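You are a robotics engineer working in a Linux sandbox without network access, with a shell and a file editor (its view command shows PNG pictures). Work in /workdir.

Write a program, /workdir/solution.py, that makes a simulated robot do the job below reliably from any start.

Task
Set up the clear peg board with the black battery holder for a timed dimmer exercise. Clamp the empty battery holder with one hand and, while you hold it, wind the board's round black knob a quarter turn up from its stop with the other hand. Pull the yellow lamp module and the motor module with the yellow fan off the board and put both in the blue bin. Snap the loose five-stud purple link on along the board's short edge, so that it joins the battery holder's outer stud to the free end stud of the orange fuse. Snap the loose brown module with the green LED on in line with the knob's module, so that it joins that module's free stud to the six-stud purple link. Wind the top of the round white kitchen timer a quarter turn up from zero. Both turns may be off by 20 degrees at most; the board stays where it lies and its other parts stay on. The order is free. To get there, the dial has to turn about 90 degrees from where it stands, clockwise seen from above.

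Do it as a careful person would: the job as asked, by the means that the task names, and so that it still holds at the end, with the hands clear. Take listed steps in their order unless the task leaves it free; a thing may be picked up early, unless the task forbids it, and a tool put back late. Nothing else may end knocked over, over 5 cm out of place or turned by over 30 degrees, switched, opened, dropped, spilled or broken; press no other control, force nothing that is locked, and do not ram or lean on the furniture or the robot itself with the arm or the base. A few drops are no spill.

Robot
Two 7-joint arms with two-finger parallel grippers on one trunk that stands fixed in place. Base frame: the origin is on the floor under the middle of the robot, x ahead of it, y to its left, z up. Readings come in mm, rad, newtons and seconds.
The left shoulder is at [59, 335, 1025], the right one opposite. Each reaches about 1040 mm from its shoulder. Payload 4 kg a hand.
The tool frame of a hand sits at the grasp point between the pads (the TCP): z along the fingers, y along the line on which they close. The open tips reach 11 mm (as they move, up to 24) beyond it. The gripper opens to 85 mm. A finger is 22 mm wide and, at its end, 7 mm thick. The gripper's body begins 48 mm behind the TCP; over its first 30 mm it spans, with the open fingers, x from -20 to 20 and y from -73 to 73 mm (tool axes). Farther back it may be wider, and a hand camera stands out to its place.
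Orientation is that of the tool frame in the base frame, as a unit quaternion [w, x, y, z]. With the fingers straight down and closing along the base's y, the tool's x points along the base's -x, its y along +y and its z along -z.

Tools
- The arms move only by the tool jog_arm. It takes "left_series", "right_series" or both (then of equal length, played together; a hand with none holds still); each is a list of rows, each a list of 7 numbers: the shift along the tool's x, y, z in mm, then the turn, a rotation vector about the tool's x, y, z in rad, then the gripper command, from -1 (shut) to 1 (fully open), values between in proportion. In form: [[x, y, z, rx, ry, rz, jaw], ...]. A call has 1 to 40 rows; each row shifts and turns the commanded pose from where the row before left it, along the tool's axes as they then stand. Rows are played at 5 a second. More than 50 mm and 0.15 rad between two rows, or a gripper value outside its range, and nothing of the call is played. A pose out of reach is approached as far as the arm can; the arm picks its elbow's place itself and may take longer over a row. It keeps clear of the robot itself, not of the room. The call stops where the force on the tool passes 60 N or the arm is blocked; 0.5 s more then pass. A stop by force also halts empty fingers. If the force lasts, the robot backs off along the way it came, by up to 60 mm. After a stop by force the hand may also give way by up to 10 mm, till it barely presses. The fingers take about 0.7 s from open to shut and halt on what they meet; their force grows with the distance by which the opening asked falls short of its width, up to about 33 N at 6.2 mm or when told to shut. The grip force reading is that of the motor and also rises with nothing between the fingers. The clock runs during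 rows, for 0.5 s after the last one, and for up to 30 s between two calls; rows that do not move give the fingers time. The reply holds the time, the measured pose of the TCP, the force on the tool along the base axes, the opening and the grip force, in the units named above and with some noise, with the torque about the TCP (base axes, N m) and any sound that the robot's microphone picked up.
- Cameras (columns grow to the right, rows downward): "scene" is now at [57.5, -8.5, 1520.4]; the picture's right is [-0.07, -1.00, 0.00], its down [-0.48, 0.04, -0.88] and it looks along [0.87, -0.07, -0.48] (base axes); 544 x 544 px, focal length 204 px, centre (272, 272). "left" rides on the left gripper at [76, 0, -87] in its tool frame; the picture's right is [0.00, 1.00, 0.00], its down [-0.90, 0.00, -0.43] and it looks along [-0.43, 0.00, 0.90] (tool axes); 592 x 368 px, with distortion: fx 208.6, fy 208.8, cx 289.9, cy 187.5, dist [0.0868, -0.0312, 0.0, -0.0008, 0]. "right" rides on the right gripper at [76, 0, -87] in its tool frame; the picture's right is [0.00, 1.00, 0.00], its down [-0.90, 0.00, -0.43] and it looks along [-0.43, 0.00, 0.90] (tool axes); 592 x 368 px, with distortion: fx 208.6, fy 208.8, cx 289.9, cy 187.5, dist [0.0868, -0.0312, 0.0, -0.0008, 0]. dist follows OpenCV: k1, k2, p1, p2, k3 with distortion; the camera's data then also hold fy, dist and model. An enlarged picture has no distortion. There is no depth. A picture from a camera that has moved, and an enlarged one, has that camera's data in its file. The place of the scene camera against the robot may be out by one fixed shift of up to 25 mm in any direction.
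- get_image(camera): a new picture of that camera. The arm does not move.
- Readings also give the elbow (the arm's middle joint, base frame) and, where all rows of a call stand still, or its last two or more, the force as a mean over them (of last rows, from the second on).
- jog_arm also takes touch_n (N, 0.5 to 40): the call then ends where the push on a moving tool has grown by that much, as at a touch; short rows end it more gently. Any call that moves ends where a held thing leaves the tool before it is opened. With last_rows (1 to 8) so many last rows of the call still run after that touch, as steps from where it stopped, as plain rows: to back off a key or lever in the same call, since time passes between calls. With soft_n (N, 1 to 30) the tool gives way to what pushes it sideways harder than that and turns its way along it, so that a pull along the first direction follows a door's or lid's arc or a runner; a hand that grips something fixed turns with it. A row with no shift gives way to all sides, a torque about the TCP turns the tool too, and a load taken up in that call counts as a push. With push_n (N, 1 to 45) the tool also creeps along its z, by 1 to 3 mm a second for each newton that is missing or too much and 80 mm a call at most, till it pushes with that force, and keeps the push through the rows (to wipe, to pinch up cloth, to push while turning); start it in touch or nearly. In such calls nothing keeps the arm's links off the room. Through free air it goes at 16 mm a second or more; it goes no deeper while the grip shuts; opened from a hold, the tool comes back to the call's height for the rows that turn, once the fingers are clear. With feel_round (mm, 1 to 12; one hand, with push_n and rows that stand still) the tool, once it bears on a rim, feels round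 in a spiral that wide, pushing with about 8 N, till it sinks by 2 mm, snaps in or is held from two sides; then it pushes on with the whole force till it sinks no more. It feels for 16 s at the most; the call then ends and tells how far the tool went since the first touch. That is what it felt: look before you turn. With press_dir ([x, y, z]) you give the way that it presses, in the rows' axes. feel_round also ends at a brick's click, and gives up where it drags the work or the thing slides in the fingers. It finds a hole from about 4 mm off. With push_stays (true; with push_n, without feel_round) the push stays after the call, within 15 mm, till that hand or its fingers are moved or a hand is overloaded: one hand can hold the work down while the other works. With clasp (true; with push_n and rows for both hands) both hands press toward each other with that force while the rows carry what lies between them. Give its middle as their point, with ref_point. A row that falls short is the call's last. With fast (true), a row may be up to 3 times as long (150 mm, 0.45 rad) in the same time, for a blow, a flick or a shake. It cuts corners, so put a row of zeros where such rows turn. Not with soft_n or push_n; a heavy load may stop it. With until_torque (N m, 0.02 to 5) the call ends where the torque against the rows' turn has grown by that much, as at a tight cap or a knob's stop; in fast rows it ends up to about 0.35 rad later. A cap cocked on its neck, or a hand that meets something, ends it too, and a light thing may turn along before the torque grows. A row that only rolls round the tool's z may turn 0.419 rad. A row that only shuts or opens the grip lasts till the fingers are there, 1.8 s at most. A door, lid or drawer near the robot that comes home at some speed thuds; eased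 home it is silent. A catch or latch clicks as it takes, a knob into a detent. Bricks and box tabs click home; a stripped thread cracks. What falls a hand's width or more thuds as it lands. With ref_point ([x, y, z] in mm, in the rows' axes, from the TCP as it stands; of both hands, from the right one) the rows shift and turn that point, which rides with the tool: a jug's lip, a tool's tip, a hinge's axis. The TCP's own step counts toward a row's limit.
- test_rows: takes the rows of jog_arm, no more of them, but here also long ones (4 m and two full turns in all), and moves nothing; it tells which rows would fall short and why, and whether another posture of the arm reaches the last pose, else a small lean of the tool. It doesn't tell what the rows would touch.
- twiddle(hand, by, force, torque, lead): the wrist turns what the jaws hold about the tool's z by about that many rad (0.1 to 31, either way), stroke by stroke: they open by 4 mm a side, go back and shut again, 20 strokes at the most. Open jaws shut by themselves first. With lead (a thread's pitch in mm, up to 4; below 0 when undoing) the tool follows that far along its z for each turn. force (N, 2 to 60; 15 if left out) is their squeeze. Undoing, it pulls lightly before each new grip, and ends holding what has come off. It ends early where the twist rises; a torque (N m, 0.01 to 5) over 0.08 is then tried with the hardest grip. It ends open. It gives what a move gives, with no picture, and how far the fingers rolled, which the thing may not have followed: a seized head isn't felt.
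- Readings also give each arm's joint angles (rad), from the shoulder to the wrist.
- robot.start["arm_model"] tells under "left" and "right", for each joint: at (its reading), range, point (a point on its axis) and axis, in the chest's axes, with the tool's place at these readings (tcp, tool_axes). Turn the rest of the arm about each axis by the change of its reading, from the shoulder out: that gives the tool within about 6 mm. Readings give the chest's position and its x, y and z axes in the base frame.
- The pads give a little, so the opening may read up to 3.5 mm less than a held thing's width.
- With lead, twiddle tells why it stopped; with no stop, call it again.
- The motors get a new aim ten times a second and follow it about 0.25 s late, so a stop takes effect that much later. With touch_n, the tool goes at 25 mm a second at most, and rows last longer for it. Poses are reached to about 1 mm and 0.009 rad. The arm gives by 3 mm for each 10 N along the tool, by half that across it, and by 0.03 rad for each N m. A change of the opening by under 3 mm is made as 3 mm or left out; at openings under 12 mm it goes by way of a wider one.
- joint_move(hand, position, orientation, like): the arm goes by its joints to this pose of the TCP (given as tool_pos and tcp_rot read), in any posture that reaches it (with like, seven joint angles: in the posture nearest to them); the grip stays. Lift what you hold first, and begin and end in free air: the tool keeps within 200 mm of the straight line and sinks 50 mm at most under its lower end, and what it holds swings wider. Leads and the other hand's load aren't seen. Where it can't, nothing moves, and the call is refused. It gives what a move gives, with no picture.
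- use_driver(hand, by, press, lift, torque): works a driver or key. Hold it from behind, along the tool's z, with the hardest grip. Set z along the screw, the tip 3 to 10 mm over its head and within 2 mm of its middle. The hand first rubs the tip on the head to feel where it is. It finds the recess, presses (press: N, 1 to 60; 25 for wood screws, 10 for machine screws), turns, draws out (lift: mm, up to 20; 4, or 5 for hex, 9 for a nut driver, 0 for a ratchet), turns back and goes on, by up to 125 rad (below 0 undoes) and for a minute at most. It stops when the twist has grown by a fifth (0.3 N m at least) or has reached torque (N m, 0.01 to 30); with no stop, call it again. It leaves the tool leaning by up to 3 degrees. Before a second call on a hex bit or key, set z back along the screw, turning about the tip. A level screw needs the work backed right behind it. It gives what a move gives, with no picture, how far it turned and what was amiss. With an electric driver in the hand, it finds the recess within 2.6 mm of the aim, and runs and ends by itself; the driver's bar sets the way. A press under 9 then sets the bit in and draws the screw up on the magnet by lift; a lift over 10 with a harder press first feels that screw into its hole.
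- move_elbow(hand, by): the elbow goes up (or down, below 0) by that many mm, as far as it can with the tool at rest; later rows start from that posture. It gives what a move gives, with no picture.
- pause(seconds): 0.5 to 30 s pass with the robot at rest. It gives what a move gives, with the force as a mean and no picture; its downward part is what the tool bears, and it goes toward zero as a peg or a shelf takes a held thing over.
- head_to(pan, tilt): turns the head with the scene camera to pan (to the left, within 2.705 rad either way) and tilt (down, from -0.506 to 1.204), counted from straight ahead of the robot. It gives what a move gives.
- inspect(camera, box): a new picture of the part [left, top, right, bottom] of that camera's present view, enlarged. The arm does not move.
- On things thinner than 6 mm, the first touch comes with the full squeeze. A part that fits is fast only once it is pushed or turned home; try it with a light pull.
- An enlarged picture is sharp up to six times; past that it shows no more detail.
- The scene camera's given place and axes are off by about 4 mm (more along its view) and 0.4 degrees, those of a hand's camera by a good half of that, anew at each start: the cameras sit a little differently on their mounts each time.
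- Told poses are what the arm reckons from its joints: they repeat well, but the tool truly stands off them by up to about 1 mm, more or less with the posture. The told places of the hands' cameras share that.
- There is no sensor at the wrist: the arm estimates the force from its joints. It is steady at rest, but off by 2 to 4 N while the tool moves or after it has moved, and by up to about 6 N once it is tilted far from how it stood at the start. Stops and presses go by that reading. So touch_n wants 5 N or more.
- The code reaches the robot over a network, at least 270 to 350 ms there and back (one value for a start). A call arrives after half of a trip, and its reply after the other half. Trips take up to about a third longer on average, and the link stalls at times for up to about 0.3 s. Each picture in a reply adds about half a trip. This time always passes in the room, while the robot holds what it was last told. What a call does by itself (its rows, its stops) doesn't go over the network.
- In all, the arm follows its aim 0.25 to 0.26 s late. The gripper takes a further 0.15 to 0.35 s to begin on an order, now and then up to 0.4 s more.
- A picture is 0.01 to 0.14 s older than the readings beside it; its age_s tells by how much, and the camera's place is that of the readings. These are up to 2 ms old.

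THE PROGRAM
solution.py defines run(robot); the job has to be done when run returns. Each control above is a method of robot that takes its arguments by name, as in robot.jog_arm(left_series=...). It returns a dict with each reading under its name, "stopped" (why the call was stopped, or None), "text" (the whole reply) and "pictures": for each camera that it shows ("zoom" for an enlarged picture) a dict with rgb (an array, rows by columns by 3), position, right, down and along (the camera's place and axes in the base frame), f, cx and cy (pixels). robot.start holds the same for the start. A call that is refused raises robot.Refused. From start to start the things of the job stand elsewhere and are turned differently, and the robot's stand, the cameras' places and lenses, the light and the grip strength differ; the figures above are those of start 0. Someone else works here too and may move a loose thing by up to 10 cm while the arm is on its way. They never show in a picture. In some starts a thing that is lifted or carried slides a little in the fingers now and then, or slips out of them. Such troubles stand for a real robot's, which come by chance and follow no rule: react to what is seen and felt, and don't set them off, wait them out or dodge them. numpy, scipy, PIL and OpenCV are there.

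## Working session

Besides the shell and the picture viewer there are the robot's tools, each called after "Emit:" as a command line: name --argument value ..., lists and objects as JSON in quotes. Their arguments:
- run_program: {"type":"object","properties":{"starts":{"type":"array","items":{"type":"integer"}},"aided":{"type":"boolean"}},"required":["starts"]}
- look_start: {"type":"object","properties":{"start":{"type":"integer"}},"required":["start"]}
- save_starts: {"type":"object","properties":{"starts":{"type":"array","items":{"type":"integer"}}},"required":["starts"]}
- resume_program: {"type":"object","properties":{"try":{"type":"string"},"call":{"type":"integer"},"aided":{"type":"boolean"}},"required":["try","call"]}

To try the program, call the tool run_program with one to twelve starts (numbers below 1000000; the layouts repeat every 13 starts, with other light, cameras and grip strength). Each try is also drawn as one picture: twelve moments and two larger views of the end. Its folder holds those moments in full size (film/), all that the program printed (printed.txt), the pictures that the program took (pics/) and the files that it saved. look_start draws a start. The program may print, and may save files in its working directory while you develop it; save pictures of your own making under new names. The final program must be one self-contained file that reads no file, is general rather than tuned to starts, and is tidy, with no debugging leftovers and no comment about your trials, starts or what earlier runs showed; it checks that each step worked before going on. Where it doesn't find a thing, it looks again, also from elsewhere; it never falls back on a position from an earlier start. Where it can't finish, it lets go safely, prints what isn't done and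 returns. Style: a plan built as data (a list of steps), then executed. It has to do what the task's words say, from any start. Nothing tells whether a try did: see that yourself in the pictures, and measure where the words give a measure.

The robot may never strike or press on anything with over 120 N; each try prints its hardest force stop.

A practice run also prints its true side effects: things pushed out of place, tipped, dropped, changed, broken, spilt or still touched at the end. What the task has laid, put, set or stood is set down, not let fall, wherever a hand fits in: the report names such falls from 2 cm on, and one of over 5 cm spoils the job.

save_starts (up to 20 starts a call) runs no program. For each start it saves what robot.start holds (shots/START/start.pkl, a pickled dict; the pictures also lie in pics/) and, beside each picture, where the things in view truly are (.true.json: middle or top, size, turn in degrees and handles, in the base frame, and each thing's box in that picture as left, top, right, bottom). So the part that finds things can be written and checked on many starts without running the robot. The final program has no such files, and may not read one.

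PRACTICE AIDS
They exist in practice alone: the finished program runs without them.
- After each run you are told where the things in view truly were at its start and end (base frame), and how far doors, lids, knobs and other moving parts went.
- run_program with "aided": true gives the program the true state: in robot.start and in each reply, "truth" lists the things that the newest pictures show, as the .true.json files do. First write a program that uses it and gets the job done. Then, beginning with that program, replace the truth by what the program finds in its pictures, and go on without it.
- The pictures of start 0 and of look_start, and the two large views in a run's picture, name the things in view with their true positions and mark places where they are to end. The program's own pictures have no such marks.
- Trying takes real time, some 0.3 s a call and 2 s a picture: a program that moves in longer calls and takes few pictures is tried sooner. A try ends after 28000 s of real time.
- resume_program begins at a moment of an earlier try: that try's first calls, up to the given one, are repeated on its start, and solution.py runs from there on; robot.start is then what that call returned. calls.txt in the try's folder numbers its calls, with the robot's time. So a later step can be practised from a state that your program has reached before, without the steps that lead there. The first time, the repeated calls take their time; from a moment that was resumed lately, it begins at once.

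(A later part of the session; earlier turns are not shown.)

```bash
cd /workdir/dev; sed -n 1,260p e_job.py
```

```text
# ---------------------------------------------------------------- the steps

QUARTER = 90.0
GRIP_LEANS = {LAMP.name: (-36, -22, 0, 20), FAN.name: (-38, -25)}     # the fan's blades bar the others
HOLDER_OPENING, KNOB_OPENING = 67.0, 28.0
KNOB_STROKE, KNOB_PUSH = 100.0, 3.0               # the longest stroke, and N on the knob's top


class Job(Bench):
    """The steps of the job. Each can be begun again from wherever it broke off."""

    def __init__(self, robot):
        super().__init__(robot)
        self.bin_contents, self.bin_spots_used = [], []     # x and y in the bin, and a weight
        self.dial_turn = 0.0

    # ------------------------------------------------------------ getting ready

    def find_things(self):
        self.survey([BOARD, BLUE_BIN, RED_BIN, TIMER], self.overview())
        self.place(BOARD)

    def calibrate_hand(self, index):
        """Learn where a hand's camera sits, from three views of the board and one touch."""
        arm = self.arms[index]
        arm.opening = 85.0
        sightings, places = [], []
        for aside in (-80.0 * arm.side, 80.0 * arm.side, 0.0):
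            board = self.place(BOARD)
            self.go(arm, self.vantage(arm, board.pose.at, 250.0, aside=aside))
            view = self.look(arm, board.point(block(-150, 130, -110, 90, 10, 10)))
            place = self.spot(BOARD, [view], board, (230.0, 230.0))
            place = place and fit_board(view, place, BOARD_STUDS, 7, 30.0)
            if place:
                sightings.append((view.picture, *sight_studs(view, place, BOARD_STUDS, 2.5)))
                places.append(place)
                self.places[BOARD.name] = place
        if len(places) < 2 or max(place.distance(places[0]) for place in places) > 20:
            self.search(BOARD)
            raise Trouble("the views of the board do not agree")
        _, board = adjust(sightings, places[-1], HAND_DOUBT + [50, 50, 30, 20])
        probes = [(stud[2], Pose(board.point(stud), attitude(board.yaw + heading)).backed(fingertip(0)))
                  for stud in PROBE_STUDS for heading in range(0, 360, 90)]
        pose, = easiest(((self.effort(arm, pose, hand_points(40), self.obstacles(BOARD)) + height, pose)
                         for height, pose in probes), BOARD.name)
        arm.opening = 0.0
        self.go(arm, pose.raised(35))
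        with arm.visit(pose.raised(-14), 0.0, touch=True) as touched:
            if not touched:
                raise Trouble("the board was not felt where it was seen")
            arm.level = self.level = board.z + arm.measured.at[2] - pose.at[2]
        self.mounts[arm.name], self.places[BOARD.name] = adjust(
            sightings, board._replace(z=arm.level), HAND_DOUBT + [50, 50, 0.01, 20])

    def calibrate_head(self):
        """Learn where the head's camera sits from the measured board, then find all things anew."""
        self.park()
        self.face(0.0)
        board = self.place(BOARD)
        view = self.look(None, board.point(block(-180, 170, -140, 130, 10, 10)))
        seen = self.spot(BOARD, [view], board, (220.0, 220.0))
        seen = seen and fit_board(view, seen, BOARD_STUDS, 6, 30.0)
        if not seen:
            raise Trouble("the head camera cannot make out the board")
        sighting = (view.picture, *sight_studs(view, seen, BOARD_STUDS, 2.5))
        self.mounts["scene"], _ = adjust([sighting], board, HEAD_DOUBT + [0.01] * 4)
        self.survey([BLUE_BIN, RED_BIN, TIMER, LINK, LED], self.overview())

    # ------------------------------------------------------------ taking parts

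    def carrier(self, part):
        return next((arm for arm in self.arms if arm.load and arm.load.part is part), None)

    def take(self, arm, part, place, pose):
        """Go in, grip a part and lift it."""
        with arm.visit(pose, arm.opening):
            arm.grip(0.0)
            if abs(arm.width - part.width) > 3:
                raise Trouble("the fingers did not close on the %s" % part.name)
            arm.load = Load(part, squared(arm.measured.inverse().times(place.pose)), pose)
            self.places.pop(part.name, None)
            if self.is_seated(part):
                self.seated = [other for other in self.seated if other is not part]
                self.sounds["pop"] -= 1
            arm.line(pose.raised(24), 4.0)
        return arm

    def pull_off(self, part):
        """Pull a module off the board, held by one end so that the other can reach deep into the bin."""
        def plan():
            seat, options = self.seat(part), []
            for arm, lean in itertools.product(self.arms, GRIP_LEANS[part.name]):
                height = 1.5 + 0.16 * abs(lean)
                poses = [Pose(seat.point([0, 27.0 * end, height]), attitude(seat.yaw + 90 * end, lean))
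                         .backed(fingertip(part.width)) for end in (1, -1)]
                efforts = [self.effort(arm, pose, hand_points(32), self.obstacles(BOARD)) for pose in poses]
                if not math.isinf(min(efforts)):
                    pose = poses[np.argmin(efforts)]
                    cost = self.way_into_bin(arm, part, pose.inverse().times(seat.pose))[0]
                    options.append((0.15 * min(efforts) + cost, arm, pose))
            return easiest(options, part.name)

        arm, pose = self.close_in(BOARD, plan, 32.0)
        return self.take(arm, part, self.seat(part), pose)

    def pick_up(self, part, then):
        """Pick up a loose part; `then` tells the effort of what is to be done with a given hold."""
        opening = part.width + 12

        def plan():
            place, options = self.place(part), []
            obstacles = self.obstacles(BOARD) if self.over_board(place) else self.obstacles()
            for arm, end, along, lean in itertools.product(self.arms, (1, -1), (0, 14, -14), (0, 4, 8, 12)):
                axes = arm.leaned(attitude(place.yaw + 90 * end), place, lean)
                tip = place.point([0, along, 2.0 + 0.15 * lean])
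                pose = Pose(tip, axes).backed(fingertip(part.width))
                effort = self.effort(arm, pose, hand_points(opening), obstacles) + 2 * lean + abs(along)
                options.append((effort, arm, pose))
            options = sorted((option for option in options if option[0] < math.inf), key=lambda option: option[0])
            options = [option for arm in self.arms for option in [o for o in options if o[1] is arm][:3]]
            return easiest(((effort + then(arm, part, pose.inverse().times(place.pose))[0], arm, pose)
                            for effort, arm, pose in options), part.name)

        arm, pose = self.close_in(part, plan, opening)
        return self.take(arm, part, self.place(part), pose)

    def release(self, arm):
        width, arm.load = arm.load.part.width, None
        arm.grip(width + 9)

    def put_back(self, arm):
        """Set a held part down where it was taken from."""
        part, hold, taken = arm.load
        self.go(arm, arm.drawn_in(taken.backed(HOVER)))
        with arm.visit(taken.raised(-3), part.width + 9, touch=True):
            self.release(arm)
        lying = taken.times(hold)
        self.places[part.name] = Place(*lying.at, bearing(lying.axes[:, 0]))

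    # ------------------------------------------------------------ into the bin

    def look_into_bin(self, arm=None):
        """Measure the bin, and note the spots of its floor on which something lies; the yellow things are tall."""
        view = self.locate(BLUE_BIN, arm)
        floor = sheet(self.place(BLUE_BIN), 56.0, 96.0, BIN_FLOOR + 7, 8.0)
        rgb, inside = view.sample(floor)
        fits = colours(rgb)
        taken = (fits["blue"] < 0.2) & (rgb.max(axis=-1) > 40) & (inside > 0)
        spots = self.place(BLUE_BIN).local(floor[taken])[:, :2]
        self.bin_contents = np.column_stack([spots, 0.02 + 0.1 * fits["yellow"][taken]]).tolist()

    def way_into_bin(self, arm, part, hold):
        """The cost of the gentlest way to set a held part down in the bin, its outer pose and its inner."""
        bin_ = self.place(BLUE_BIN)
        held = hold.point(np.vstack(part.shape))
        points = np.vstack([held, hand_points(part.width + 9)])
        shoulder = bin_.local(arm.shoulder)
        spots = np.reshape(self.bin_contents + self.bin_spots_used, (-1, 3))

        def poses(x, y, heading, pitch, slant, fall):
            axes = (Rotation.from_euler("z", heading[:, None], degrees=True).as_matrix() @ DOWNWARD
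                    @ Rotation.from_euler("y", pitch[:, None], degrees=True).as_matrix())
            inner = np.column_stack([x, y, BIN_FLOOR + fall - (axes[:, 2] @ held.T).min(axis=1)])
            back = -axes[:, :, 1][:, [1, 0]] * [-1, 1] * np.tan(np.radians(slant))[:, None]
            outer = inner + np.column_stack([back, np.ones(len(x))]) * (BIN_RIM + 15 - BIN_FLOOR - fall)[:, None]
            return axes, outer, inner

        def breach(axes, outer, inner):
            cloud, worst = points @ axes.transpose(0, 2, 1), np.zeros(len(axes))
            for at in np.linspace(outer, inner, 9):
                span = np.linalg.norm(at - HAND * axes[:, :, 2] - shoulder, axis=1)
                worst = np.maximum.reduce([worst, 6 - room_in_bin(cloud + at[:, None]), span - STRETCH + 4])
            return worst

        def cost(values):
            axes, outer, inner = poses(*values)
            lying = (held @ axes.transpose(0, 2, 1) + inner[:, None])[:, :, None]
            apart = np.linalg.norm(lying[..., :2] - spots[:, :2], axis=-1) + 0.12 * lying[..., 2]
            crowding = np.maximum(16 - apart.min(axis=1), 0) @ spots[:, 2]
            sink = (axes @ hold.point([0, 0, 12]) + inner)[:, 2] - 12 - BIN_FLOOR
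            return 0.5 * (sink + values[-1]) + 3 * np.maximum(sink - 38, 0) + crowding + 20 * breach(axes, outer, inner)

        ahead = bearing(-shoulder)
        bounds = [(-55, 55), (-100, 85), (ahead - 60, ahead + 60), (-10, 55), (0, 55), (0, 60)]
        best = min((differential_evolution(cost, bounds, popsize=10, maxiter=90, tol=0.002, mutation=(0.4, 0.8),
                                           recombination=0.9, seed=seed, polish=False, vectorized=True,
                                           updating="deferred") for seed in (0, 1)), key=lambda result: result.fun)
        way = poses(*best.x[:, None])
        axes, outer, inner = (array[0] for array in way)
        return (best.fun if breach(*way)[0] < 4 else math.inf,
                bin_.pose.times(Pose(outer, axes)), bin_.pose.times(Pose(inner, axes)))

    def stow(self, part):
        arm = self.carrier(part)
        if not arm:
            self.look_into_bin()
            arm = self.pull_off(part) if self.is_seated(part) else self.pick_up(part, self.way_into_bin)
        for _ in range(3):
            expected = self.place(BLUE_BIN)
            outer, inner = easiest([self.way_into_bin(arm, part, arm.load.hold)], "floor of the bin")
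            self.go(arm, outer)
            if not self.measure(arm, BLUE_BIN):
                self.look_into_bin(arm)
            elif self.place(BLUE_BIN).distance(expected) < 5:
                break
        else:
            raise Trouble("the bin is never where it was last seen")
        held = self.place(BLUE_BIN).local(inner.times(arm.load.hold).point(np.vstack(part.shape)))
        self.bin_spots_used.append([*held[np.argsort(held[:, 2])[:2], :2].mean(axis=0), 1.0])
        with arm.visit(Pose(inner.at + 0.12 * (outer.at - inner.at), inner.axes), part.width + 9):
            arm.line(inner.raised(-3), 3.0, touch_n=TOUCH)
            self.release(arm)
        self.look_into_bin(arm)

    # ------------------------------------------------------------ the knob

    def sight_knob(self, arm):
        """Look between the open fingers: the middle of the knob's top, and its turn from the stop."""
        board = self.place(BOARD)._replace(z=arm.level)
        arm.grip(KNOB_OPENING)
        for aside in (-30.0, 30.0, 0.0):
            seen = knob_top(self.look(arm, board.point(KNOB + block(-20, 20, -20, 20, -5, 5))), board.point(KNOB))
            if seen:
                return seen[0], (board.yaw - seen[1] + 45.0) % 360.0 - 45.0
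            arm.line(arm.pose.turned(aside))
        raise Trouble("the line on the knob cannot be made out")

    def turn_knob(self, arm, axes):
        """Roll the knob under the shut fingertips; a pinch would lever its module off the pegs.

        The strokes end with the hand turned to `axes`. The fingers slip a little, so each is measured.
        """
        loose, push, stroke, turned = self.loose, KNOB_PUSH, 0.0, 0.0
        for strokes_left in range(6, -1, -1):
            before = turned
            top, turned = self.sight_knob(arm)
            if abs(QUARTER - turned) < 10:
                return
            if self.loose > loose or not strokes_left:
                break
            if stroke:
                push += 1.6 * float(np.clip(1 - (turned - before) / stroke, 0.0, 1.0))
            stroke = float(np.clip(1.12 * (QUARTER - turned), -KNOB_STROKE, KNOB_STROKE))
            start = Pose(top, axes).turned(max(stroke, 0.0)).backed(fingertip(0))
            arm.grip(0.0)
            arm.line(start.raised(4))
            if not arm.line(start.raised(-4), 1.0, touch_n=TOUCH):
                raise Trouble("the knob was not felt where it was seen")
            count = math.ceil(abs(stroke) / 7.5)
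            arm.push(push)
            arm.push(push, [[0.0, 0.0, 0.0, 0.0, 0.0, math.radians(stroke) / count, -1.0]] * count)
            arm.line(arm.pose.raised(10), 3.0)
            arm.pose = arm.measured
        raise Trouble("the knob stands at %.0f degrees" % turned)

    def two_hand_poses(self):
        """The hand that clamps the holder and its pose, and the pose in which the other ends on the knob."""
        board, obstacles, options = self.place(BOARD), self.obstacles(BOARD), []
```

```bash
cd /workdir/dev; sed -n 260,500p e_job.py
```

```text
        board, obstacles, options = self.place(BOARD), self.obstacles(BOARD), []
        for clamp, winder in (self.arms, self.arms[::-1]):
            grips = [(pitch, Pose(board.point(HOLDER), attitude(board.yaw + 90 * end, pitch)).backed(fingertip(HOLDER_WIDTH)))
                     for end in (1, -1) for pitch in range(-24, 25, 8)]
            grips = [(self.effort(clamp, pose, hand_points(HOLDER_OPENING), obstacles) + abs(pitch), pose)
                     for pitch, pose in grips]
            for heading in range(0, 360, 30):
                last = Pose(board.point(KNOB), attitude(heading)).backed(fingertip(0))
                sweep = [last.turned(angle) for angle in np.linspace(0.0, KNOB_STROKE, 4)]
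                effort = max(self.effort(winder, pose, hand_points(KNOB_OPENING), obstacles) for pose in sweep)
                if math.isinf(effort) or not winder.reaches(*sweep):
                    continue
                for grip_effort, grip in grips:
                    if grip_effort < math.inf:
                        room = winder.gap_to(clamp, grip, sweep + [sweep[-1].backed(HOVER)])
                        options.append((effort + grip_effort + 2 * max(0.0, 70 - room) if room > 12 else math.inf,
                                        clamp, grip, last))
        return easiest(options, "battery holder and the knob at once")

    @contextmanager
    def clamping(self, arm):
        """Hold the battery holder, about which the open fingers stand."""
        loose = self.loose
        try:
            arm.grip(HOLDER_WIDTH + 0.2, HOLDER_WIDTH - 3)
            if abs(arm.width - HOLDER_WIDTH) > 2:
                raise Trouble("the fingers did not close on the battery holder")
            if self.loose > loose:
                raise Trouble("the battery holder has come loose")
            yield
        finally:
            arm.grip(HOLDER_OPENING)

    def wind_knob(self):
        """Both hands go in before the clamp shuts, since an arm on its way shakes the other."""
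        self.press_loose_parts()
        clamp, *poses = self.two_hand_poses()
        winder = self.other(clamp)
        grip, last = (self.place(BOARD).pose.inverse().times(pose) for pose in poses)
        _, grip = self.close_in(BOARD, lambda: (clamp, self.place(BOARD).pose.times(grip)), HOLDER_OPENING)
        last = self.place(BOARD)._replace(z=winder.level).pose.times(last)
        winder.opening = KNOB_OPENING
        with clamp.visit(grip, HOLDER_OPENING):
            try:
                self.go(winder, last.turned(KNOB_STROKE).backed(HOVER), alone=False)
                with winder.visit(last.turned(KNOB_STROKE).raised(8), KNOB_OPENING), self.clamping(clamp):
                    self.turn_knob(winder, last.axes)
            finally:
                self.park(winder)

    # ------------------------------------------------------------ pressing

    def press(self, arm, pose, depth):
        """Push down with shut fingers, harder each time, until something snaps. True if it did."""
        snaps = self.sounds["snap"]
        arm.grip(0.0)
        with arm.visit(pose.raised(4), 0.0):
            touched = arm.line(pose.raised(-depth), 1.0, touch_n=TOUCH)
            for force in (14, 18, 24) if touched else ():
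                arm.push(force)
                if self.sounds["snap"] > snaps:
                    return True
        return False

    def way_to_press(self, point, yaw):
        """The hand, and its pose with shut fingers on a point, their broad side along `yaw`."""
        options = []
        for arm, end, lean in itertools.product(self.arms, (0, 180), (0, 3, 6, 10, 15)):
            pose = Pose(point + UP * 0.15 * lean, arm.leaned(attitude(yaw + end), point, lean)).backed(fingertip(0))
            effort = self.effort(arm, pose, hand_points(0), self.obstacles(BOARD))
            options.append((effort + 8 * lean + 0.05 * np.linalg.norm(point - arm.pose.at), arm, pose))
        return easiest(options, BOARD.name)

    @property
    def loose(self):
        """How many more parts were heard to pop off than to snap on, apart from those that were meant to."""
        return self.sounds["pop"] - self.sounds["snap"]

    def press_loose_parts(self):
        """Press the parts that the hands may have strained, one by one, until none is loose."""
        added = [(*part.seat, UPPER_LEVEL + PLATE + 2) for part in (LINK, LED) if self.is_seated(part)]
        for spot in added + PRESS_SPOTS:
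            if self.loose > 0:
                self.press(*self.close_in(BOARD, lambda: self.way_to_press(
                    self.place(BOARD).point(spot), self.place(BOARD).yaw), 0.0), 6.0)

    def secure_parts(self):
        self.press_loose_parts()
        if self.loose > 0:
            raise Trouble("a part was heard to come loose and does not snap back")

    # ------------------------------------------------------------ snapping parts on

    def way_onto_seat(self, arm, part, hold):
        """The effort of laying a held part on its studs, and the hand's pose for it."""
        seat, options = self.seat(part), []
        for end in (0, 180):
            pose = seat.child(0, 0, 0, end).pose.times(hold.inverse())
            options.append((self.effort(arm, pose, hand_points(part.width + 9), self.obstacles(BOARD)), pose))
        return min(options, key=lambda option: option[0])

    def off_seat(self, part):
        """How far the farther end stud of a part is from the stud that it belongs on."""
        ends = [place.point(part.studs[[0, -1]])[:, :2] for place in (self.place(part), self.seat(part))]
        return cdist(*ends).min(axis=1).max()

    def lay_on_seat(self, arm):
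        part = arm.load.part

        def plan():
            return easiest([(effort, arm, pose) for effort, pose in [self.way_onto_seat(arm, part, arm.load.hold)]],
                           "place of the " + part.name)

        _, pose = self.close_in(BOARD, plan, 0.0)
        with arm.visit(pose.raised(7), part.width + 9, touch=True) as touched:
            if not touched:
                arm.line(pose.raised(-2), 3.0, touch_n=TOUCH)
                self.places[part.name] = self.seat(part)
                self.release(arm)
        if arm.load:
            self.put_back(arm)
            raise Trouble("the %s met something above its studs" % part.name)

    def press_home(self, part):
        def plan():
            place = self.place(part)
            return self.way_to_press(place.point([0, 0, STUD_TOP if part is LINK else PLATE]), place.yaw + 90)

        arm, pose = self.close_in(part, plan, part.width + 12)
        self.measure(arm, BOARD)
        if self.off_seat(part) > 3:
            raise Trouble("the %s does not lie on its studs" % part.name)
        if not self.press(arm, pose, 6.0):
            raise Trouble("the %s did not snap" % part.name)
        self.seated.append(part)
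        self.sounds["snap"] -= 1

    def snap_on(self, part):
        if self.carrier(part) or self.off_seat(part) > 3:
            self.lay_on_seat(self.carrier(part) or self.pick_up(part, self.way_onto_seat))
        self.press_home(part)

    # ------------------------------------------------------------ the timer

    def read_scale(self):
        self.face(0.0)
        view = self.look(None, self.place(TIMER).point(block(-45, 45, -45, 45, 20, 70)))
        return dial_scale(view, fit_outline([view], "white", DIAL_SHAPE, [self.place(TIMER)], 3.0)[1])

    def turn_dial(self, angle):
        """One stroke: grip the dial alone and turn it, pressing the timer's base onto the bench."""
        pivot = np.array([-5.0, 0.0, fingertip(2 * DIAL_RADIUS)])

        def plan():
            point, obstacles, options = self.place(TIMER).point([0, 0, DIAL_GRIP]), self.obstacles(TIMER), []
            for arm, pitch, aside in itertools.product(self.arms, range(0, 41, 5), range(-90, 91, 15)):
                turns = [attitude(arm.outward(point) + aside + angle * share, pitch) for share in (0.5, 0.0, -0.5)]
                sweep = [Pose(point - axes @ pivot, axes) for axes in turns]
                effort = max(self.effort(arm, pose, hand_points(80), obstacles) for pose in sweep)
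                options.append((effort + 0.5 * pitch + 0.02 * np.linalg.norm(point - arm.pose.at), arm, sweep[0]))
            return easiest(options, TIMER.name)

        arm, pose = self.close_in(TIMER, plan, 80.0)
        before = self.read_scale()
        down = -UP @ pose.axes
        press = turn("y", math.degrees(math.atan2(down[0], down[2])) / 3) @ down
        with arm.visit(pose, 80.0):
            arm.grip(0.0)
            if abs(arm.width - 2 * DIAL_RADIUS) > 3:
                raise Trouble("the fingers did not close on the dial")
            count = math.ceil(abs(angle) / 3)
            rows = [[0.0, 0.0, 0.0, *map(float, down * math.radians(angle) / count), -1.0]] * count
            arm.push(12, press_dir=press.tolist())
            arm.push(12, rows + arm.rows([arm.pose] * 2), press_dir=press.tolist(), ref_point=pivot.tolist())
            arm.grip(80.0)
            arm.line(arm.drawn_in(arm.pose.backed(45)))
        self.measure(arm, TIMER)
        turned = dial_shift(before, self.read_scale(), angle + 6)
        self.dial_turn += angle if turned is None else turned
        return turned

    def wind_timer(self):
        """Wind in short strokes, a little past the mark, since the dial runs back."""
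        for _ in range(7):
            missing = QUARTER + 6 - self.dial_turn
            if missing < 7:
                return
            self.turn_dial(min(missing, 33.0))
        raise Trouble("the dial has turned only %.0f degrees" % self.dial_turn)

    # ------------------------------------------------------------ the end

    def let_go(self):
        """Put back whatever is still held, and take the hands away."""
        for arm in self.arms:
            if arm.load:
                self.put_back(arm)
        self.park()


Step = namedtuple("Step", "text action arguments needed")

PLAN = [
    Step("find the things", Job.find_things, (), True),
    Step("calibrate the left hand", Job.calibrate_hand, (0,), True),
    Step("calibrate the right hand", Job.calibrate_hand, (1,), True),
    Step("calibrate the head camera", Job.calibrate_head, (), False),
    Step("put the lamp module in the blue bin", Job.stow, (LAMP,), False),
    Step("put the fan module in the blue bin", Job.stow, (FAN,), False),
    Step("clamp the holder and wind the knob", Job.wind_knob, (), False),
    Step("see that the board's own parts are fast", Job.secure_parts, (), False),
    Step("snap on the five-stud link", Job.snap_on, (LINK,), False),
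    Step("snap on the LED module", Job.snap_on, (LED,), False),
    Step("see that all parts are fast", Job.secure_parts, (), False),
    Step("wind the timer", Job.wind_timer, (), False),
    Step("take the hands clear", Job.let_go, (), False),
]
ATTEMPTS = 4


def attempt(job, step):
    """Carry out a step, beginning again after trouble. True if it worked."""
    for _ in range(ATTEMPTS):
        try:
            step.action(job, *step.arguments)
            return True
        except (Trouble, job.robot.Refused) as trouble:
            print("%s: %s" % (step.text, trouble))
    return False


def run(robot):
    job = Job(robot)
    undone = []
    for index, step in enumerate(PLAN):
        if not attempt(job, step):
            attempt(job, PLAN[-1])
            undone += PLAN[index:-1] if step.needed else [step]
            if step.needed:
                break
    print("Not done: " + "; ".join(step.text for step in undone) if undone else "All steps are done.")
```

```bash
cd /workdir/runs; ls 052_start237; awk '$2>160' 052_start237/log.txt | cut -c1-220 | head -70
```

```text
calls.txt
film
film.png
log.txt
pics
printed.txt
solution.py
 58 163.2   jog r n=19  p=[ 300.2 -471.3 1180. ] F=[-0.4 -0.3  0.1] w=31.2 g=0 q7=0.49  
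 59 170.5   jog l n=30  p=[ 355.3  160.2 1043.9] F=[-2.6  1.6  2.5] w=32.0 g=0 q7=1.46  
 60 171.7   jog l n=2  p=[355.1 160.6 992.5] F=[-1.1  0.9  1. ] w=32.0 g=0 q7=1.22  
 61 171.7 MEASURE l peg board ok [451.1  97.1 899.2 102.4] truth None
 61 171.7 WAY_INTO_BIN ('left', 15.4, array([818.6, -99.4, 987.7]))
 61 171.7 WAY_INTO_BIN ('left', 15.8, array([822.5, -94.6, 983.5]))
 61 171.7 WAY_INTO_BIN ('right', 15.5, array([817.6, -97.4, 987.8]))
 61 171.7 WAY_INTO_BIN ('right', 16.2, array([818.2, -51.7, 983.7]))
 62 179.5   jog l n=3  p=[348.1 174.8 993.1] F=[-0.5  1.1  1.7] w=32.0 g=0 q7=1.26  
 63 179.5 MEASURE l peg board ok [451.2  97.  899.2 102.3] truth None
 64 182.2   jog l n=2  p=[359.6 177.  976.6] F=[-1.5  0.8  1.9] w=32.0 g=0 q7=1.20  
 65 185.3   jog l n=11 {'touch_n': 8.0} p=[386.6 183.3 942.2] F=[-2.6  1.   0.3] w=32.0 g=0 q7=1.02 11 (left hand): the force on the tool changed by as much as  
 66 187.0   jog l n=4  p=[358.7 177.6 977. ] F=[-1.1  2.1  1.2] w=32.0 g=0 q7=1.18  
 66 187.0 PRINT put the fan module in the blue bin: the left hand met something on its way in
 67 193.9   jog l n=30  p=[ 303.5  448.8 1171.5] F=[-0.5  0.5  1.7] w=32.0 g=0 q7=0.60  
 68 195.4   jog l n=3  p=[ 299.2  470.1 1179.2] F=[-1.7 -0.2  0.3] w=32.0 g=0 q7=0.48  
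 69 200.3   jog r n=19  p=[ 748.8  -87.7 1104.6] F=[-1.4 -0.4 -0.5] w=31.2 g=0 q7=0.02  
 70 200.3 MEASURE r blue bin ok [862.5 -49.  899.3 293.8] truth None
 70 200.3 WAY_INTO_BIN ('left', 15.5, array([819.2, -99.4, 987.9]))
 70 200.3 WAY_INTO_BIN ('left', 15.2, array([823.5, -96.3, 982.9]))
 70 200.3 WAY_INTO_BIN ('right', 15.6, array([815.9, -98. , 987.7]))
 70 200.3 WAY_INTO_BIN ('right', 17.1, array([813.2, -57.7, 984.9]))
 71 209.6   jog r n=19  p=[ 300.5 -470.7 1182.3] F=[-1.  -0.1 -0.7] w=31.2 g=0 q7=0.49  
 72 213.3   jog l n=14  p=[ 495.1  205.4 1000.9] F=[-1.1  0.1  1.8] w=32.0 g=0 q7=-0.32  
 73 213.3 MEASURE l peg board ok [457.7  82.4 899.2 102.1] truth None
 73 213.3 WAY_INTO_BIN ('left', 15.5, array([819.2, -99.4, 987.9]))
 73 213.3 WAY_INTO_BIN ('left', 15.2, array([823.5, -96.3, 982.9]))
 73 213.3 WAY_INTO_BIN ('right', 15.6, array([815.9, -98. , 987.7]))
 73 213.3 WAY_INTO_BIN ('right', 17.1, array([813.2, -57.7, 984.9]))
 74 221.2   jog l n=3  p=[ 502.1  192.2 1002.1] F=[-1.5  1.3  1.2] w=32.0 g=0 q7=-0.35  
 75 221.2 MEASURE l peg board ok [457.1  82.3 899.2 102.1] truth None
 76 223.8   jog l n=2  p=[493.1 190.8 983.3] F=[-0.3 -0.5  0.5] w=32.0 g=0 q7=-0.34  
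 77 226.8   jog l n=11 {'touch_n': 8.0} p=[472.6 186.6 938.2] F=[-1.2  0.3  2.5] w=32.0 g=0 q7=-0.32  
 78 228.5   jog l n=2  p=[472.9 186.6 938.6] F=[-1.  -0.1  2.4] w=22.5 g=28 q7=-0.32  
 79 230.5   jog l n=6  p=[472.7 186.  962.2] F=[-1.9  0.1  0.6] w=22.5 g=29 q7=-0.34  ['heard: pop']
 80 232.0   jog l n=3  p=[493.8 190.7 983.5] F=[-1.5  0.1 -0.8] w=22.5 g=29 q7=-0.34  
 80 232.0 WAY_INTO_BIN ('left', 15.2, array([821.8, -95.4, 983.5]))
 81 236.1   jog l n=19  p=[ 629.2   67.2 1097.2] F=[-2.1  0.5  0.5] w=0.0 g=23 q7=-0.19 11 (left hand): the held thing left the tool; the commanded  ['heard: thud']
 81 236.1 PRINT put the fan module in the blue bin: the fan module slipped out of the fingers
 82 240.6   jog l n=18  p=[ 299.8  470.4 1179.6] F=[0.5 0.  1.6] w=0.0 g=24 q7=0.49  
 83 245.5   jog r n=19  p=[ 747.9  -88.9 1106.4] F=[-1.5  0.5 -0.8] w=31.2 g=0 q7=0.00  
 84 245.5 MEASURE r blue bin ok [863.  -49.  899.3 293.8] truth None
 85 250.9   jog r n=19  p=[ 299.9 -471.  1178.3] F=[-0.1 -0.8  0.4] w=31.2 g=0 q7=0.50  
```

```bash
cd /workdir/runs; awk '$2>225' 052_start3571/log.txt | cut -c1-200 | head -150
```

```text
 80 225.1   jog r n=13 {'touch_n': 8.0} p=[477.7 110.1 961.8] F=[ 0.   1.5 -0.8] w=28.4 g=0 q7=2.23  
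 81 226.8   jog l n=2  p=[585.9 250.2 937.2] F=[0.1 0.2 0.3] w=60.0 g=0 q7=0.06  
 82 228.6   jog l n=2  p=[585.9 250.2 937.4] F=[0.3 0.2 0.7] w=59.2 g=17 q7=0.06  
 83 230.6   jog r n=2  p=[477.7 110.1 961.8] F=[ 0.   1.6 -0.9] w=28.4 g=0 q7=2.23  
 84 230.6 SIGHT_KNOB (([476.54, 108.42, 930.6], 0), None)
 85 233.4   jog r n=2  p=[477.7 110.1 961.8] F=[-0.1  1.5 -0.8] w=0.0 g=22 q7=2.23  
 86 234.6   jog r n=1  p=[477.8 108.7 958. ] F=[-0.3  1.6 -0.2] w=0.0 g=22 q7=2.22  
 87 236.9   jog r n=8 {'touch_n': 5.0} p=[477.2 108.5 955.2] F=[-0.6  1.2  0.4] w=0.0 g=20 q7=2.22 7 (right hand): the force on the tool changed by as much as  
 88 239.1   jog r n=7 {'push_n': 3.0} p=[477.2 108.6 955.1] F=[-0.7  1.   3.1] w=0.0 g=20 q7=2.22  
 89 242.8   jog r n=14 {'push_n': 3.0} p=[477.2 108.  955.4] F=[-0.7 -0.6  3.8] w=0.0 g=20 q7=0.63  ['heard: pop']
 90 244.4   jog r n=4  p=[476.9 107.9 964.6] F=[ 0.4  0.6 -0.3] w=0.0 g=22 q7=0.63  
 91 246.3   jog r n=2  p=[477.  107.9 964.3] F=[ 0.3  0.6 -0.4] w=28.0 g=0 q7=0.63  
 92 246.3 SIGHT_KNOB (([476.24, 108.72, 930.6], 90), None)
 93 248.8   jog l n=2  p=[585.9 250.2 937.2] F=[0.1 0.2 0.2] w=66.8 g=0 q7=0.06  
 94 252.4   jog r n=14  p=[ 474.3  111.9 1027.4] F=[-0.7  0.9 -1. ] w=28.0 g=0 q7=2.28  
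 95 259.1   jog r n=29  p=[ 298.3 -470.7 1179.7] F=[ 0.2  1.2 -0.4] w=28.0 g=0 q7=0.53  
 96 261.0   jog l n=5  p=[599.3 250.9 985.7] F=[ 0.8 -0.3  0.9] w=66.8 g=0 q7=0.03  
 96 261.0 == see that the board's own parts are fast {'pop': 1}
 97 266.2   jog l n=17  p=[ 560.6  250.1 1005.4] F=[1.  0.5 1.2] w=0.0 g=22 q7=1.45  
 98 266.2 MEASURE l peg board ok [532.8 152.1 899.4 -89.6] truth None
 99 269.0   jog l n=2  p=[560.1 250.3 984.9] F=[-0.1  0.5 -0.1] w=0.0 g=21 q7=1.45  
100 270.3   jog l n=2  p=[560.2 250.3 985.3] F=[-0.2  0.4 -0.1] w=0.0 g=21 q7=1.45  
101 273.1   jog l n=10 {'touch_n': 8.0} p=[560.6 250.7 939. ] F=[-0.1  1.   1. ] w=0.0 g=21 q7=1.45  
102 275.4   jog l n=10 {'touch_n': 5.0} p=[560.6 250.6 936.7] F=[-0.2  1.   1.1] w=0.0 g=21 q7=1.45 7 (left hand): the force on the tool changed by as much as w 
103 277.6   jog l n=7 {'push_n': 14} p=[560.7 250.5 936.4] F=[-3.6  2.  13.2] w=0.0 g=22 q7=1.45  ['heard: snap']
104 279.5   jog l n=5  p=[560.  250.3 977.9] F=[-0.7  0.4 -0.9] w=0.0 g=21 q7=1.45  
104 279.5 == snap on the five-stud link {'pop': 1, 'snap': 1}
104 279.5 OFF_SEAT 137.3
105 282.7   jog l n=11  p=[646.5 329.  994.9] F=[-0.3  0.3  0.8] w=24.8 g=0 q7=1.61  
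106 282.7 MEASURE l five-stud link ok [651.4 330.4 899.4  -0.1] truth None
107 284.7   jog l n=2  p=[652.1 330.6 973.8] F=[-0.4 -0.5  0.6] w=24.8 g=0 q7=1.62  
108 287.5   jog l n=10 {'touch_n': 8.0} p=[651.5 329.8 924.1] F=[-0.5  0.6  0.1] w=24.8 g=0 q7=1.62  
109 289.4   jog l n=2  p=[651.7 330.7 924.5] F=[-0.9  0.4  0.8] w=13.2 g=30 q7=1.62  
110 291.5   jog l n=6  p=[651.5 330.4 948.3] F=[-0.6 -0.8 -0.2] w=13.2 g=30 q7=1.61  
111 293.0   jog l n=3  p=[651.6 330.4 974.2] F=[ 0.4  0.6 -0.4] w=13.2 g=30 q7=1.61  
112 297.1   jog l n=15  p=[ 503.9  278.  1006.5] F=[-0.1 -0.1  0.7] w=13.2 g=30 q7=0.04  
113 297.1 MEASURE l peg board ok [533.1 152.4 899.4 -89.7] truth None
114 299.8   jog l n=1  p=[503.7 278.4 986.9] F=[-1.1  0.1 -0.3] w=13.2 g=30 q7=0.05  
115 302.4   jog l n=9 {'touch_n': 5.0} p=[504.  277.8 944. ] F=[-0.2 -0.1  0.1] w=13.2 g=30 q7=0.07  
116 304.1   jog l n=3 {'touch_n': 5.0} p=[504.  278.  937.9] F=[-0.4 -0.3  0.9] w=13.2 g=30 q7=0.07 3 (left hand): the force on the tool changed by as much as w 
116 304.1 RELEASE five-stud link [504.3 278.2 912.8] err [-0.1 -0.1  1.2]
117 305.8   jog l n=2  p=[504.2 277.9 938.1] F=[ 0.1 -0.5  0.7] w=22.0 g=0 q7=0.07  
118 307.7   jog l n=5  p=[504.1 278.7 987.9] F=[-0.7 -0.8 -0.1] w=22.0 g=0 q7=0.05  
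119 309.2   jog l n=3  p=[ 504.4  278.1 1015.3] F=[-0.1  0.7  0.4] w=25.2 g=0 q7=0.02  
120 309.2 MEASURE l five-stud link ok [507.1 278.3 914.  -90. ] truth None
121 311.0   jog l n=1  p=[506.8 278.3 997.4] F=[-0.1 -0.5  0. ] w=25.2 g=0 q7=0.05  
122 311.0 MEASURE l peg board ok [532.9 152.3 899.4 -89.7] truth None
122 311.0 OFF_SEAT 2.9
123 314.4   jog l n=2  p=[506.8 278.1 997.9] F=[-0.1 -0.6  0.2] w=0.0 g=23 q7=0.05  
124 317.4   jog l n=10 {'touch_n': 8.0} p=[507.5 278.  952. ] F=[0.3 0.7 0.1] w=0.0 g=23 q7=0.07  
125 320.1   jog l n=10 {'touch_n': 5.0} p=[507.2 278.  947.1] F=[-0.3  0.7  1.5] w=0.0 g=20 q7=0.07 9 (left hand): the force on the tool changed by as much as w 
126 322.4   jog l n=7 {'push_n': 14} p=[507.8 277.9 946.2] F=[-3.1  1.3 13.8] w=0.0 g=20 q7=0.07  
127 324.8   jog l n=7 {'push_n': 18} p=[507.9 277.9 946.1] F=[-2.8  1.3 17.1] w=0.0 g=20 q7=0.07  
128 327.0   jog l n=7 {'push_n': 24} p=[508.  277.9 946. ] F=[-4.5  1.5 22.6] w=0.0 g=20 q7=0.07  
129 328.9   jog l n=5  p=[506.7 279.  986.2] F=[-0.7  0.9  0.7] w=0.0 g=23 q7=0.04  
129 328.9 PRINT snap on the five-stud link: the five-stud link did not snap
129 328.9 OFF_SEAT 2.9
130 330.9   jog l n=3  p=[ 506.8  277.5 1017.1] F=[-0.7 -0.4  0.3] w=24.8 g=0 q7=0.04  
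131 330.9 MEASURE l five-stud link ok [507.6 278.6 913.9 -90.3] truth None
132 332.6   jog l n=1  p=[508.1 278.9 998.3] F=[-0.6 -0.2  1.3] w=24.8 g=0 q7=0.04  
133 332.6 MEASURE l peg board ok [533.3 152.5 899.4 -89.7] truth None
133 332.6 OFF_SEAT 3.0
134 335.8   jog l n=2  p=[508.2 278.9 998.3] F=[-0.6 -0.3  1.4] w=0.0 g=24 q7=0.04  
135 338.6   jog l n=10 {'touch_n': 8.0} p=[508.5 278.6 951.9] F=[-0.5  0.8 -0.5] w=0.0 g=24 q7=0.06  
136 341.4   jog l n=10 {'touch_n': 5.0} p=[508.2 278.5 947.1] F=[-0.8  0.1  1.5] w=0.0 g=24 q7=0.07 9 (left hand): the force on the tool changed by as much as w 
137 343.7   jog l n=7 {'push_n': 14} p=[508.8 278.5 946.1] F=[-3.9  0.5 13.4] w=0.0 g=19 q7=0.07  
138 346.0   jog l n=7 {'push_n': 18} p=[508.9 278.5 946. ] F=[-5.5  0.6 19.1] w=0.0 g=20 q7=0.07  
139 348.3   jog l n=7 {'push_n': 24} p=[509.1 278.5 945.9] F=[-6.8  0.7 24.4] w=0.0 g=21 q7=0.07  
140 350.2   jog l n=5  p=[507.9 278.4 986. ] F=[-1.   0.  -0.3] w=0.0 g=24 q7=0.04  
140 350.2 PRINT snap on the five-stud link: the five-stud link did not snap
140 350.2 OFF_SEAT 3.0
141 352.3   jog l n=3  p=[ 507.2  278.5 1017.9] F=[0.1 0.4 0.7] w=24.8 g=0 q7=0.03  
142 352.3 MEASURE l five-stud link ok [507.  278.8 913.  -91.1] truth None
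143 354.3   jog l n=2  p=[506.5 279.1 995.9] F=[-0.1  0.7  1.8] w=24.8 g=0 q7=0.04  
144 354.3 MEASURE l peg board ok [533.4 152.1 899.4 -89.8] truth None
144 354.3 OFF_SEAT 2.8
145 357.2   jog l n=2  p=[506.5 279.1 996.4] F=[-0.1  0.7  1.7] w=0.0 g=24 q7=0.04  
146 360.1   jog l n=10 {'touch_n': 8.0} p=[507.3 278.9 949.7] F=[ 0.1 -0.3  0.5] w=0.0 g=24 q7=0.06  
147 362.4   jog l n=10 {'touch_n': 5.0} p=[507.2 279.  947. ] F=[-0.2 -0.1  2.2] w=0.0 g=24 q7=0.06 8 (left hand): the force on the tool changed by as much as w 
148 364.7   jog l n=7 {'push_n': 14} p=[508.  279.1 945.8] F=[-2.2 -0.1 13.9] w=0.0 g=20 q7=0.06  
149 367.0   jog l n=7 {'push_n': 18} p=[508.2 279.9 944.7] F=[-3.2  1.1 17.9] w=0.0 g=20 q7=0.06  
150 369.2   jog l n=7 {'push_n': 24} p=[508.3 279.9 944.6] F=[-4.7  1.4 23.6] w=0.0 g=20 q7=0.06  
151 371.1   jog l n=5  p=[505.8 278.  985.3] F=[ 0.1 -0.6  0.2] w=0.0 g=24 q7=0.04  
151 371.1 PRINT snap on the five-stud link: the five-stud link did not snap
151 371.1 OFF_SEAT 2.8
152 373.0   jog l n=3  p=[ 507.1  279.1 1017. ] F=[ 0.   0.9 -0.7] w=24.8 g=0 q7=0.04  
153 373.0 MEASURE l five-stud link ok [508.2 279.9 911.4 -92. ] truth None
154 374.9   jog l n=2  p=[508.1 280.2 995.3] F=[0.2 0.4 0. ] w=24.8 g=0 q7=0.06  
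155 374.9 MEASURE l peg board ok [533.9 152.3 899.4 -89.8] truth None
155 374.9 OFF_SEAT 4.8
155 374.9 PRINT snap on the five-stud link: the five-stud link does not lie on its studs
155 374.9 == take the hands clear {'pop': 1, 'snap': 1}
156 380.0   jog l n=13  p=[ 299.4  469.2 1180.2] F=[-0.9  0.2  0. ] w=24.8 g=0 q7=0.44  
156 380.0 == snap on the LED module {'pop': 1, 'snap': 1}
156 380.0 OFF_SEAT 239.2
157 384.9   jog r n=18  p=[ 501.  -108.6  993.6] F=[-0.5  0.7 -0.1] w=34.8 g=0 q7=-2.13  
158 384.9 MEASURE r LED module ok [ 520.8 -100.9  899.6   -0.1] truth None
159 386.6   jog r n=1  p=[ 506.3 -107.6  975. ] F=[0.  0.8 0.4] w=34.8 g=0 q7=-2.19  
160 389.4   jog r n=10 {'touch_n': 8.0} p=[ 515.5 -103.2  927.6] F=[-1.4  0.3  2.3] w=35.2 g=0 q7=-2.21  
161 391.4   jog r n=2  p=[ 515.5 -102.8  927.6] F=[-0.8  1.1  2.1] w=22.4 g=30 q7=-2.21  
162 393.5   jog r n=6  p=[ 516.7 -102.7  950.5] F=[ 0.6 -0.1 -1.6] w=22.4 g=30 q7=-2.19  
163 394.9   jog r n=3  p=[ 507.8 -107.3  975.2] F=[-0.1  1.  -3.4] w=22.4 g=30 q7=-2.17  
164 402.0   jog r n=30  p=[ 520.4   59.5 1000.7] F=[-0.1  0.9 -0.3] w=22.4 g=29 q7=0.87  
165 404.9   jog r n=10  p=[ 524.7  110.  1008.6] F=[-0.8 -0.2 -1.3] w=22.4 g=30 q7=2.00  
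166 404.9 MEASURE r peg board ok [533.3 150.7 899.6 -89.8] truth None
167 407.4   jog r n=1  p=[527.2 109.9 990.1] F=[-0.1  0.2  0.5] w=22.4 g=30 q7=2.00  
168 410.1   jog r n=9 {'touch_n': 5.0} p=[532.1 109.9 947.3] F=[-0.5  0.   1. ] w=22.4 g=29 q7=1.95  
169 411.5   jog r n=3 {'touch_n': 5.0} p=[532.1 109.  941.9] F=[-1.8  0.3  5.5] w=22.4 g=30 q7=1.94  
169 411.5 RELEASE LED module [534.  108.9 913.4] err [0.6 0.2 1.6]
170 414.0   jog r n=2  p=[532.1 108.8 942.9] F=[-1.5  0.8  0.6] w=32.0 g=0 q7=1.95  
171 415.9   jog r n=5  p=[527.2 109.3 990. ] F=[-2.2  1.7 -1. ] w=32.0 g=0 q7=2.00  
172 422.3   jog r n=27  p=[ 533.5  108.6 1012.9] F=[-1.6  1.  -0.9] w=34.8 g=0 q7=-0.93  
173 422.3 MEASURE r LED module ok [535.1 107.3 913.4 -84.8] truth None
174 423.9   jog r n=1  p=[534.2 107.7 994.6] F=[ 0.1  1.  -0.1] w=34.8 g=0 q7=-0.85  
175 423.9 MEASURE r peg board FAILED [533.3 150.7 899.6 -89.8] truth None
175 423.9 OFF_SEAT 4.2
175 423.9 PRINT snap on the LED module: the LED module does not lie on its studs
175 423.9 OFF_SEAT 4.2
176 430.7   jog r n=22  p=[ 299.2 -470.  1178.7] F=[0.8 1.6 0.3] w=34.8 g=0 q7=0.59  
177 435.6   jog l n=17  p=[ 534.7  107.1 1008.6] F=[-0.8 -0.5 -0.2] w=34.8 g=0 q7=-0.45  
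178 435.6 MEASURE l LED module ok [535.6 108.5 912.9 -84.8] truth None
179 437.6   jog l n=2  p=[535.9 108.7 988. ] F=[ 0.  -0.6  0.2] w=34.8 g=0 q7=-0.45  
180 440.5   jog l n=10 {'touch_n': 8.0} p=[536.2 108.3 938.3] F=[-1.   0.2 -0.1] w=34.8 g=0 q7=-0.45  
181 442.1   jog l n=2  p=[536.1 108.4 938.6] F=[-0.7  0.2  0.7] w=22.4 g=30 q7=-0.45  
182 444.3   jog l n=6  p=[536.3 108.4 962.8] F=[-0.5  0.4  0.6] w=22.4 g=29 q7=-0.45  
183 445.7   jog l n=3  p=[535.6 108.7 989.1] F=[ 0.4 -0.3 -1.1] w=22.4 g=30 q7=-0.46  
184 447.2   jog l n=3  p=[ 534.5  108.7 1006.5] F=[-0.2 -0.2 -0.1] w=22.4 g=30 q7=-0.37  
185 447.2 MEASURE l peg board ok [535.5 151.1 899.4 -89.5] truth None
186 449.9   jog l n=1  p=[535.5 109.5 988.2] F=[-0.5 -0.5  1.1] w=22.4 g=30 q7=-0.38  
187 452.5   jog l n=9 {'touch_n': 5.0} p=[535.5 109.6 944.3] F=[-0.6 -0.7  0.8] w=22.4 g=30 q7=-0.37  
188 454.2   jog l n=3 {'touch_n': 5.0} p=[536.2 108.9 938.2] F=[-0.7 -0.6  1.5] w=22.4 g=30 q7=-0.37 3 (left hand): the force on the tool changed by as much as w 
188 454.2 RELEASE LED module [535.6 109.  912.5] err [-0.2 -0.1  0.9]
189 455.8   jog l n=2  p=[536.2 108.9 938.2] F=[-0.6 -0.5  0.9] w=31.2 g=0 q7=-0.37  
190 458.5   jog l n=5  p=[535.5 110.  985.9] F=[-1.6  0.3 -0.3] w=31.2 g=0 q7=-0.39  
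191 460.3   jog l n=3  p=[ 536.2  109.1 1012.9] F=[-0.3 -0.1 -0.5] w=34.4 g=0 q7=-0.38  
192 460.3 MEASURE l LED module ok [536.3 109.6 913.  -90.1] truth None
193 462.8   jog l n=1  p=[535.4 110.2 995.5] F=[-0.6  1.  -0.1] w=34.4 g=0 q7=-0.37  
194 462.8 MEASURE l peg board ok [535.9 151.8 899.4 -89.6] truth None
194 462.8 OFF_SEAT 0.4
195 466.1   jog l n=2  p=[535.5 110.2 995.4] F=[-0.7  1.   0.1] w=0.0 g=22 q7=-0.37  
196 469.0   jog l n=10 {'touch_n': 8.0} p=[536.1 109.9 948.4] F=[0.2 0.4 0.4] w=0.0 g=22 q7=-0.36  
197 471.7   jog l n=10 {'touch_n': 5.0} p=[535.9 109.9 944.6] F=[-0.4  1.4  1.4] w=0.0 g=20 q7=-0.36 9 (left hand): the force on the tool changed by as much as w 
198 474.1   jog l n=7 {'push_n': 14} p=[536.  109.7 944.2] F=[-1.8  2.6 14.5] w=0.0 g=20 q7=-0.36  
199 476.3   jog l n=7 {'push_n': 18} p=[536.  109.7 943.1] F=[-4.6  3.  18.2] w=0.0 g=20 q7=-0.36  ['heard: snap']
200 478.2   jog l n=5  p=[536.1 110.2 983.9] F=[-0.3 -0.7 -0.2] w=0.0 g=22 q7=-0.37  
200 478.2 == see that all parts are fast {'pop': 1, 'snap': 1}
200 478.2 == wind the timer {'pop': 1, 'snap': 1}
201 483.2   jog l n=11  p=[ 597.4  -91.3 1030.2] F=[-1.   0.1 -0.7] w=80.4 g=0 q7=-0.29  
202 483.2 MEASURE l kitchen timer ok [614.  -91.  899.4   0. ] truth None
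203 487.0   jog l n=3  p=[ 605.   -87.3 1031.3] F=[-1.4 -0.2 -0.1] w=80.4 g=0 q7=-0.29  
```

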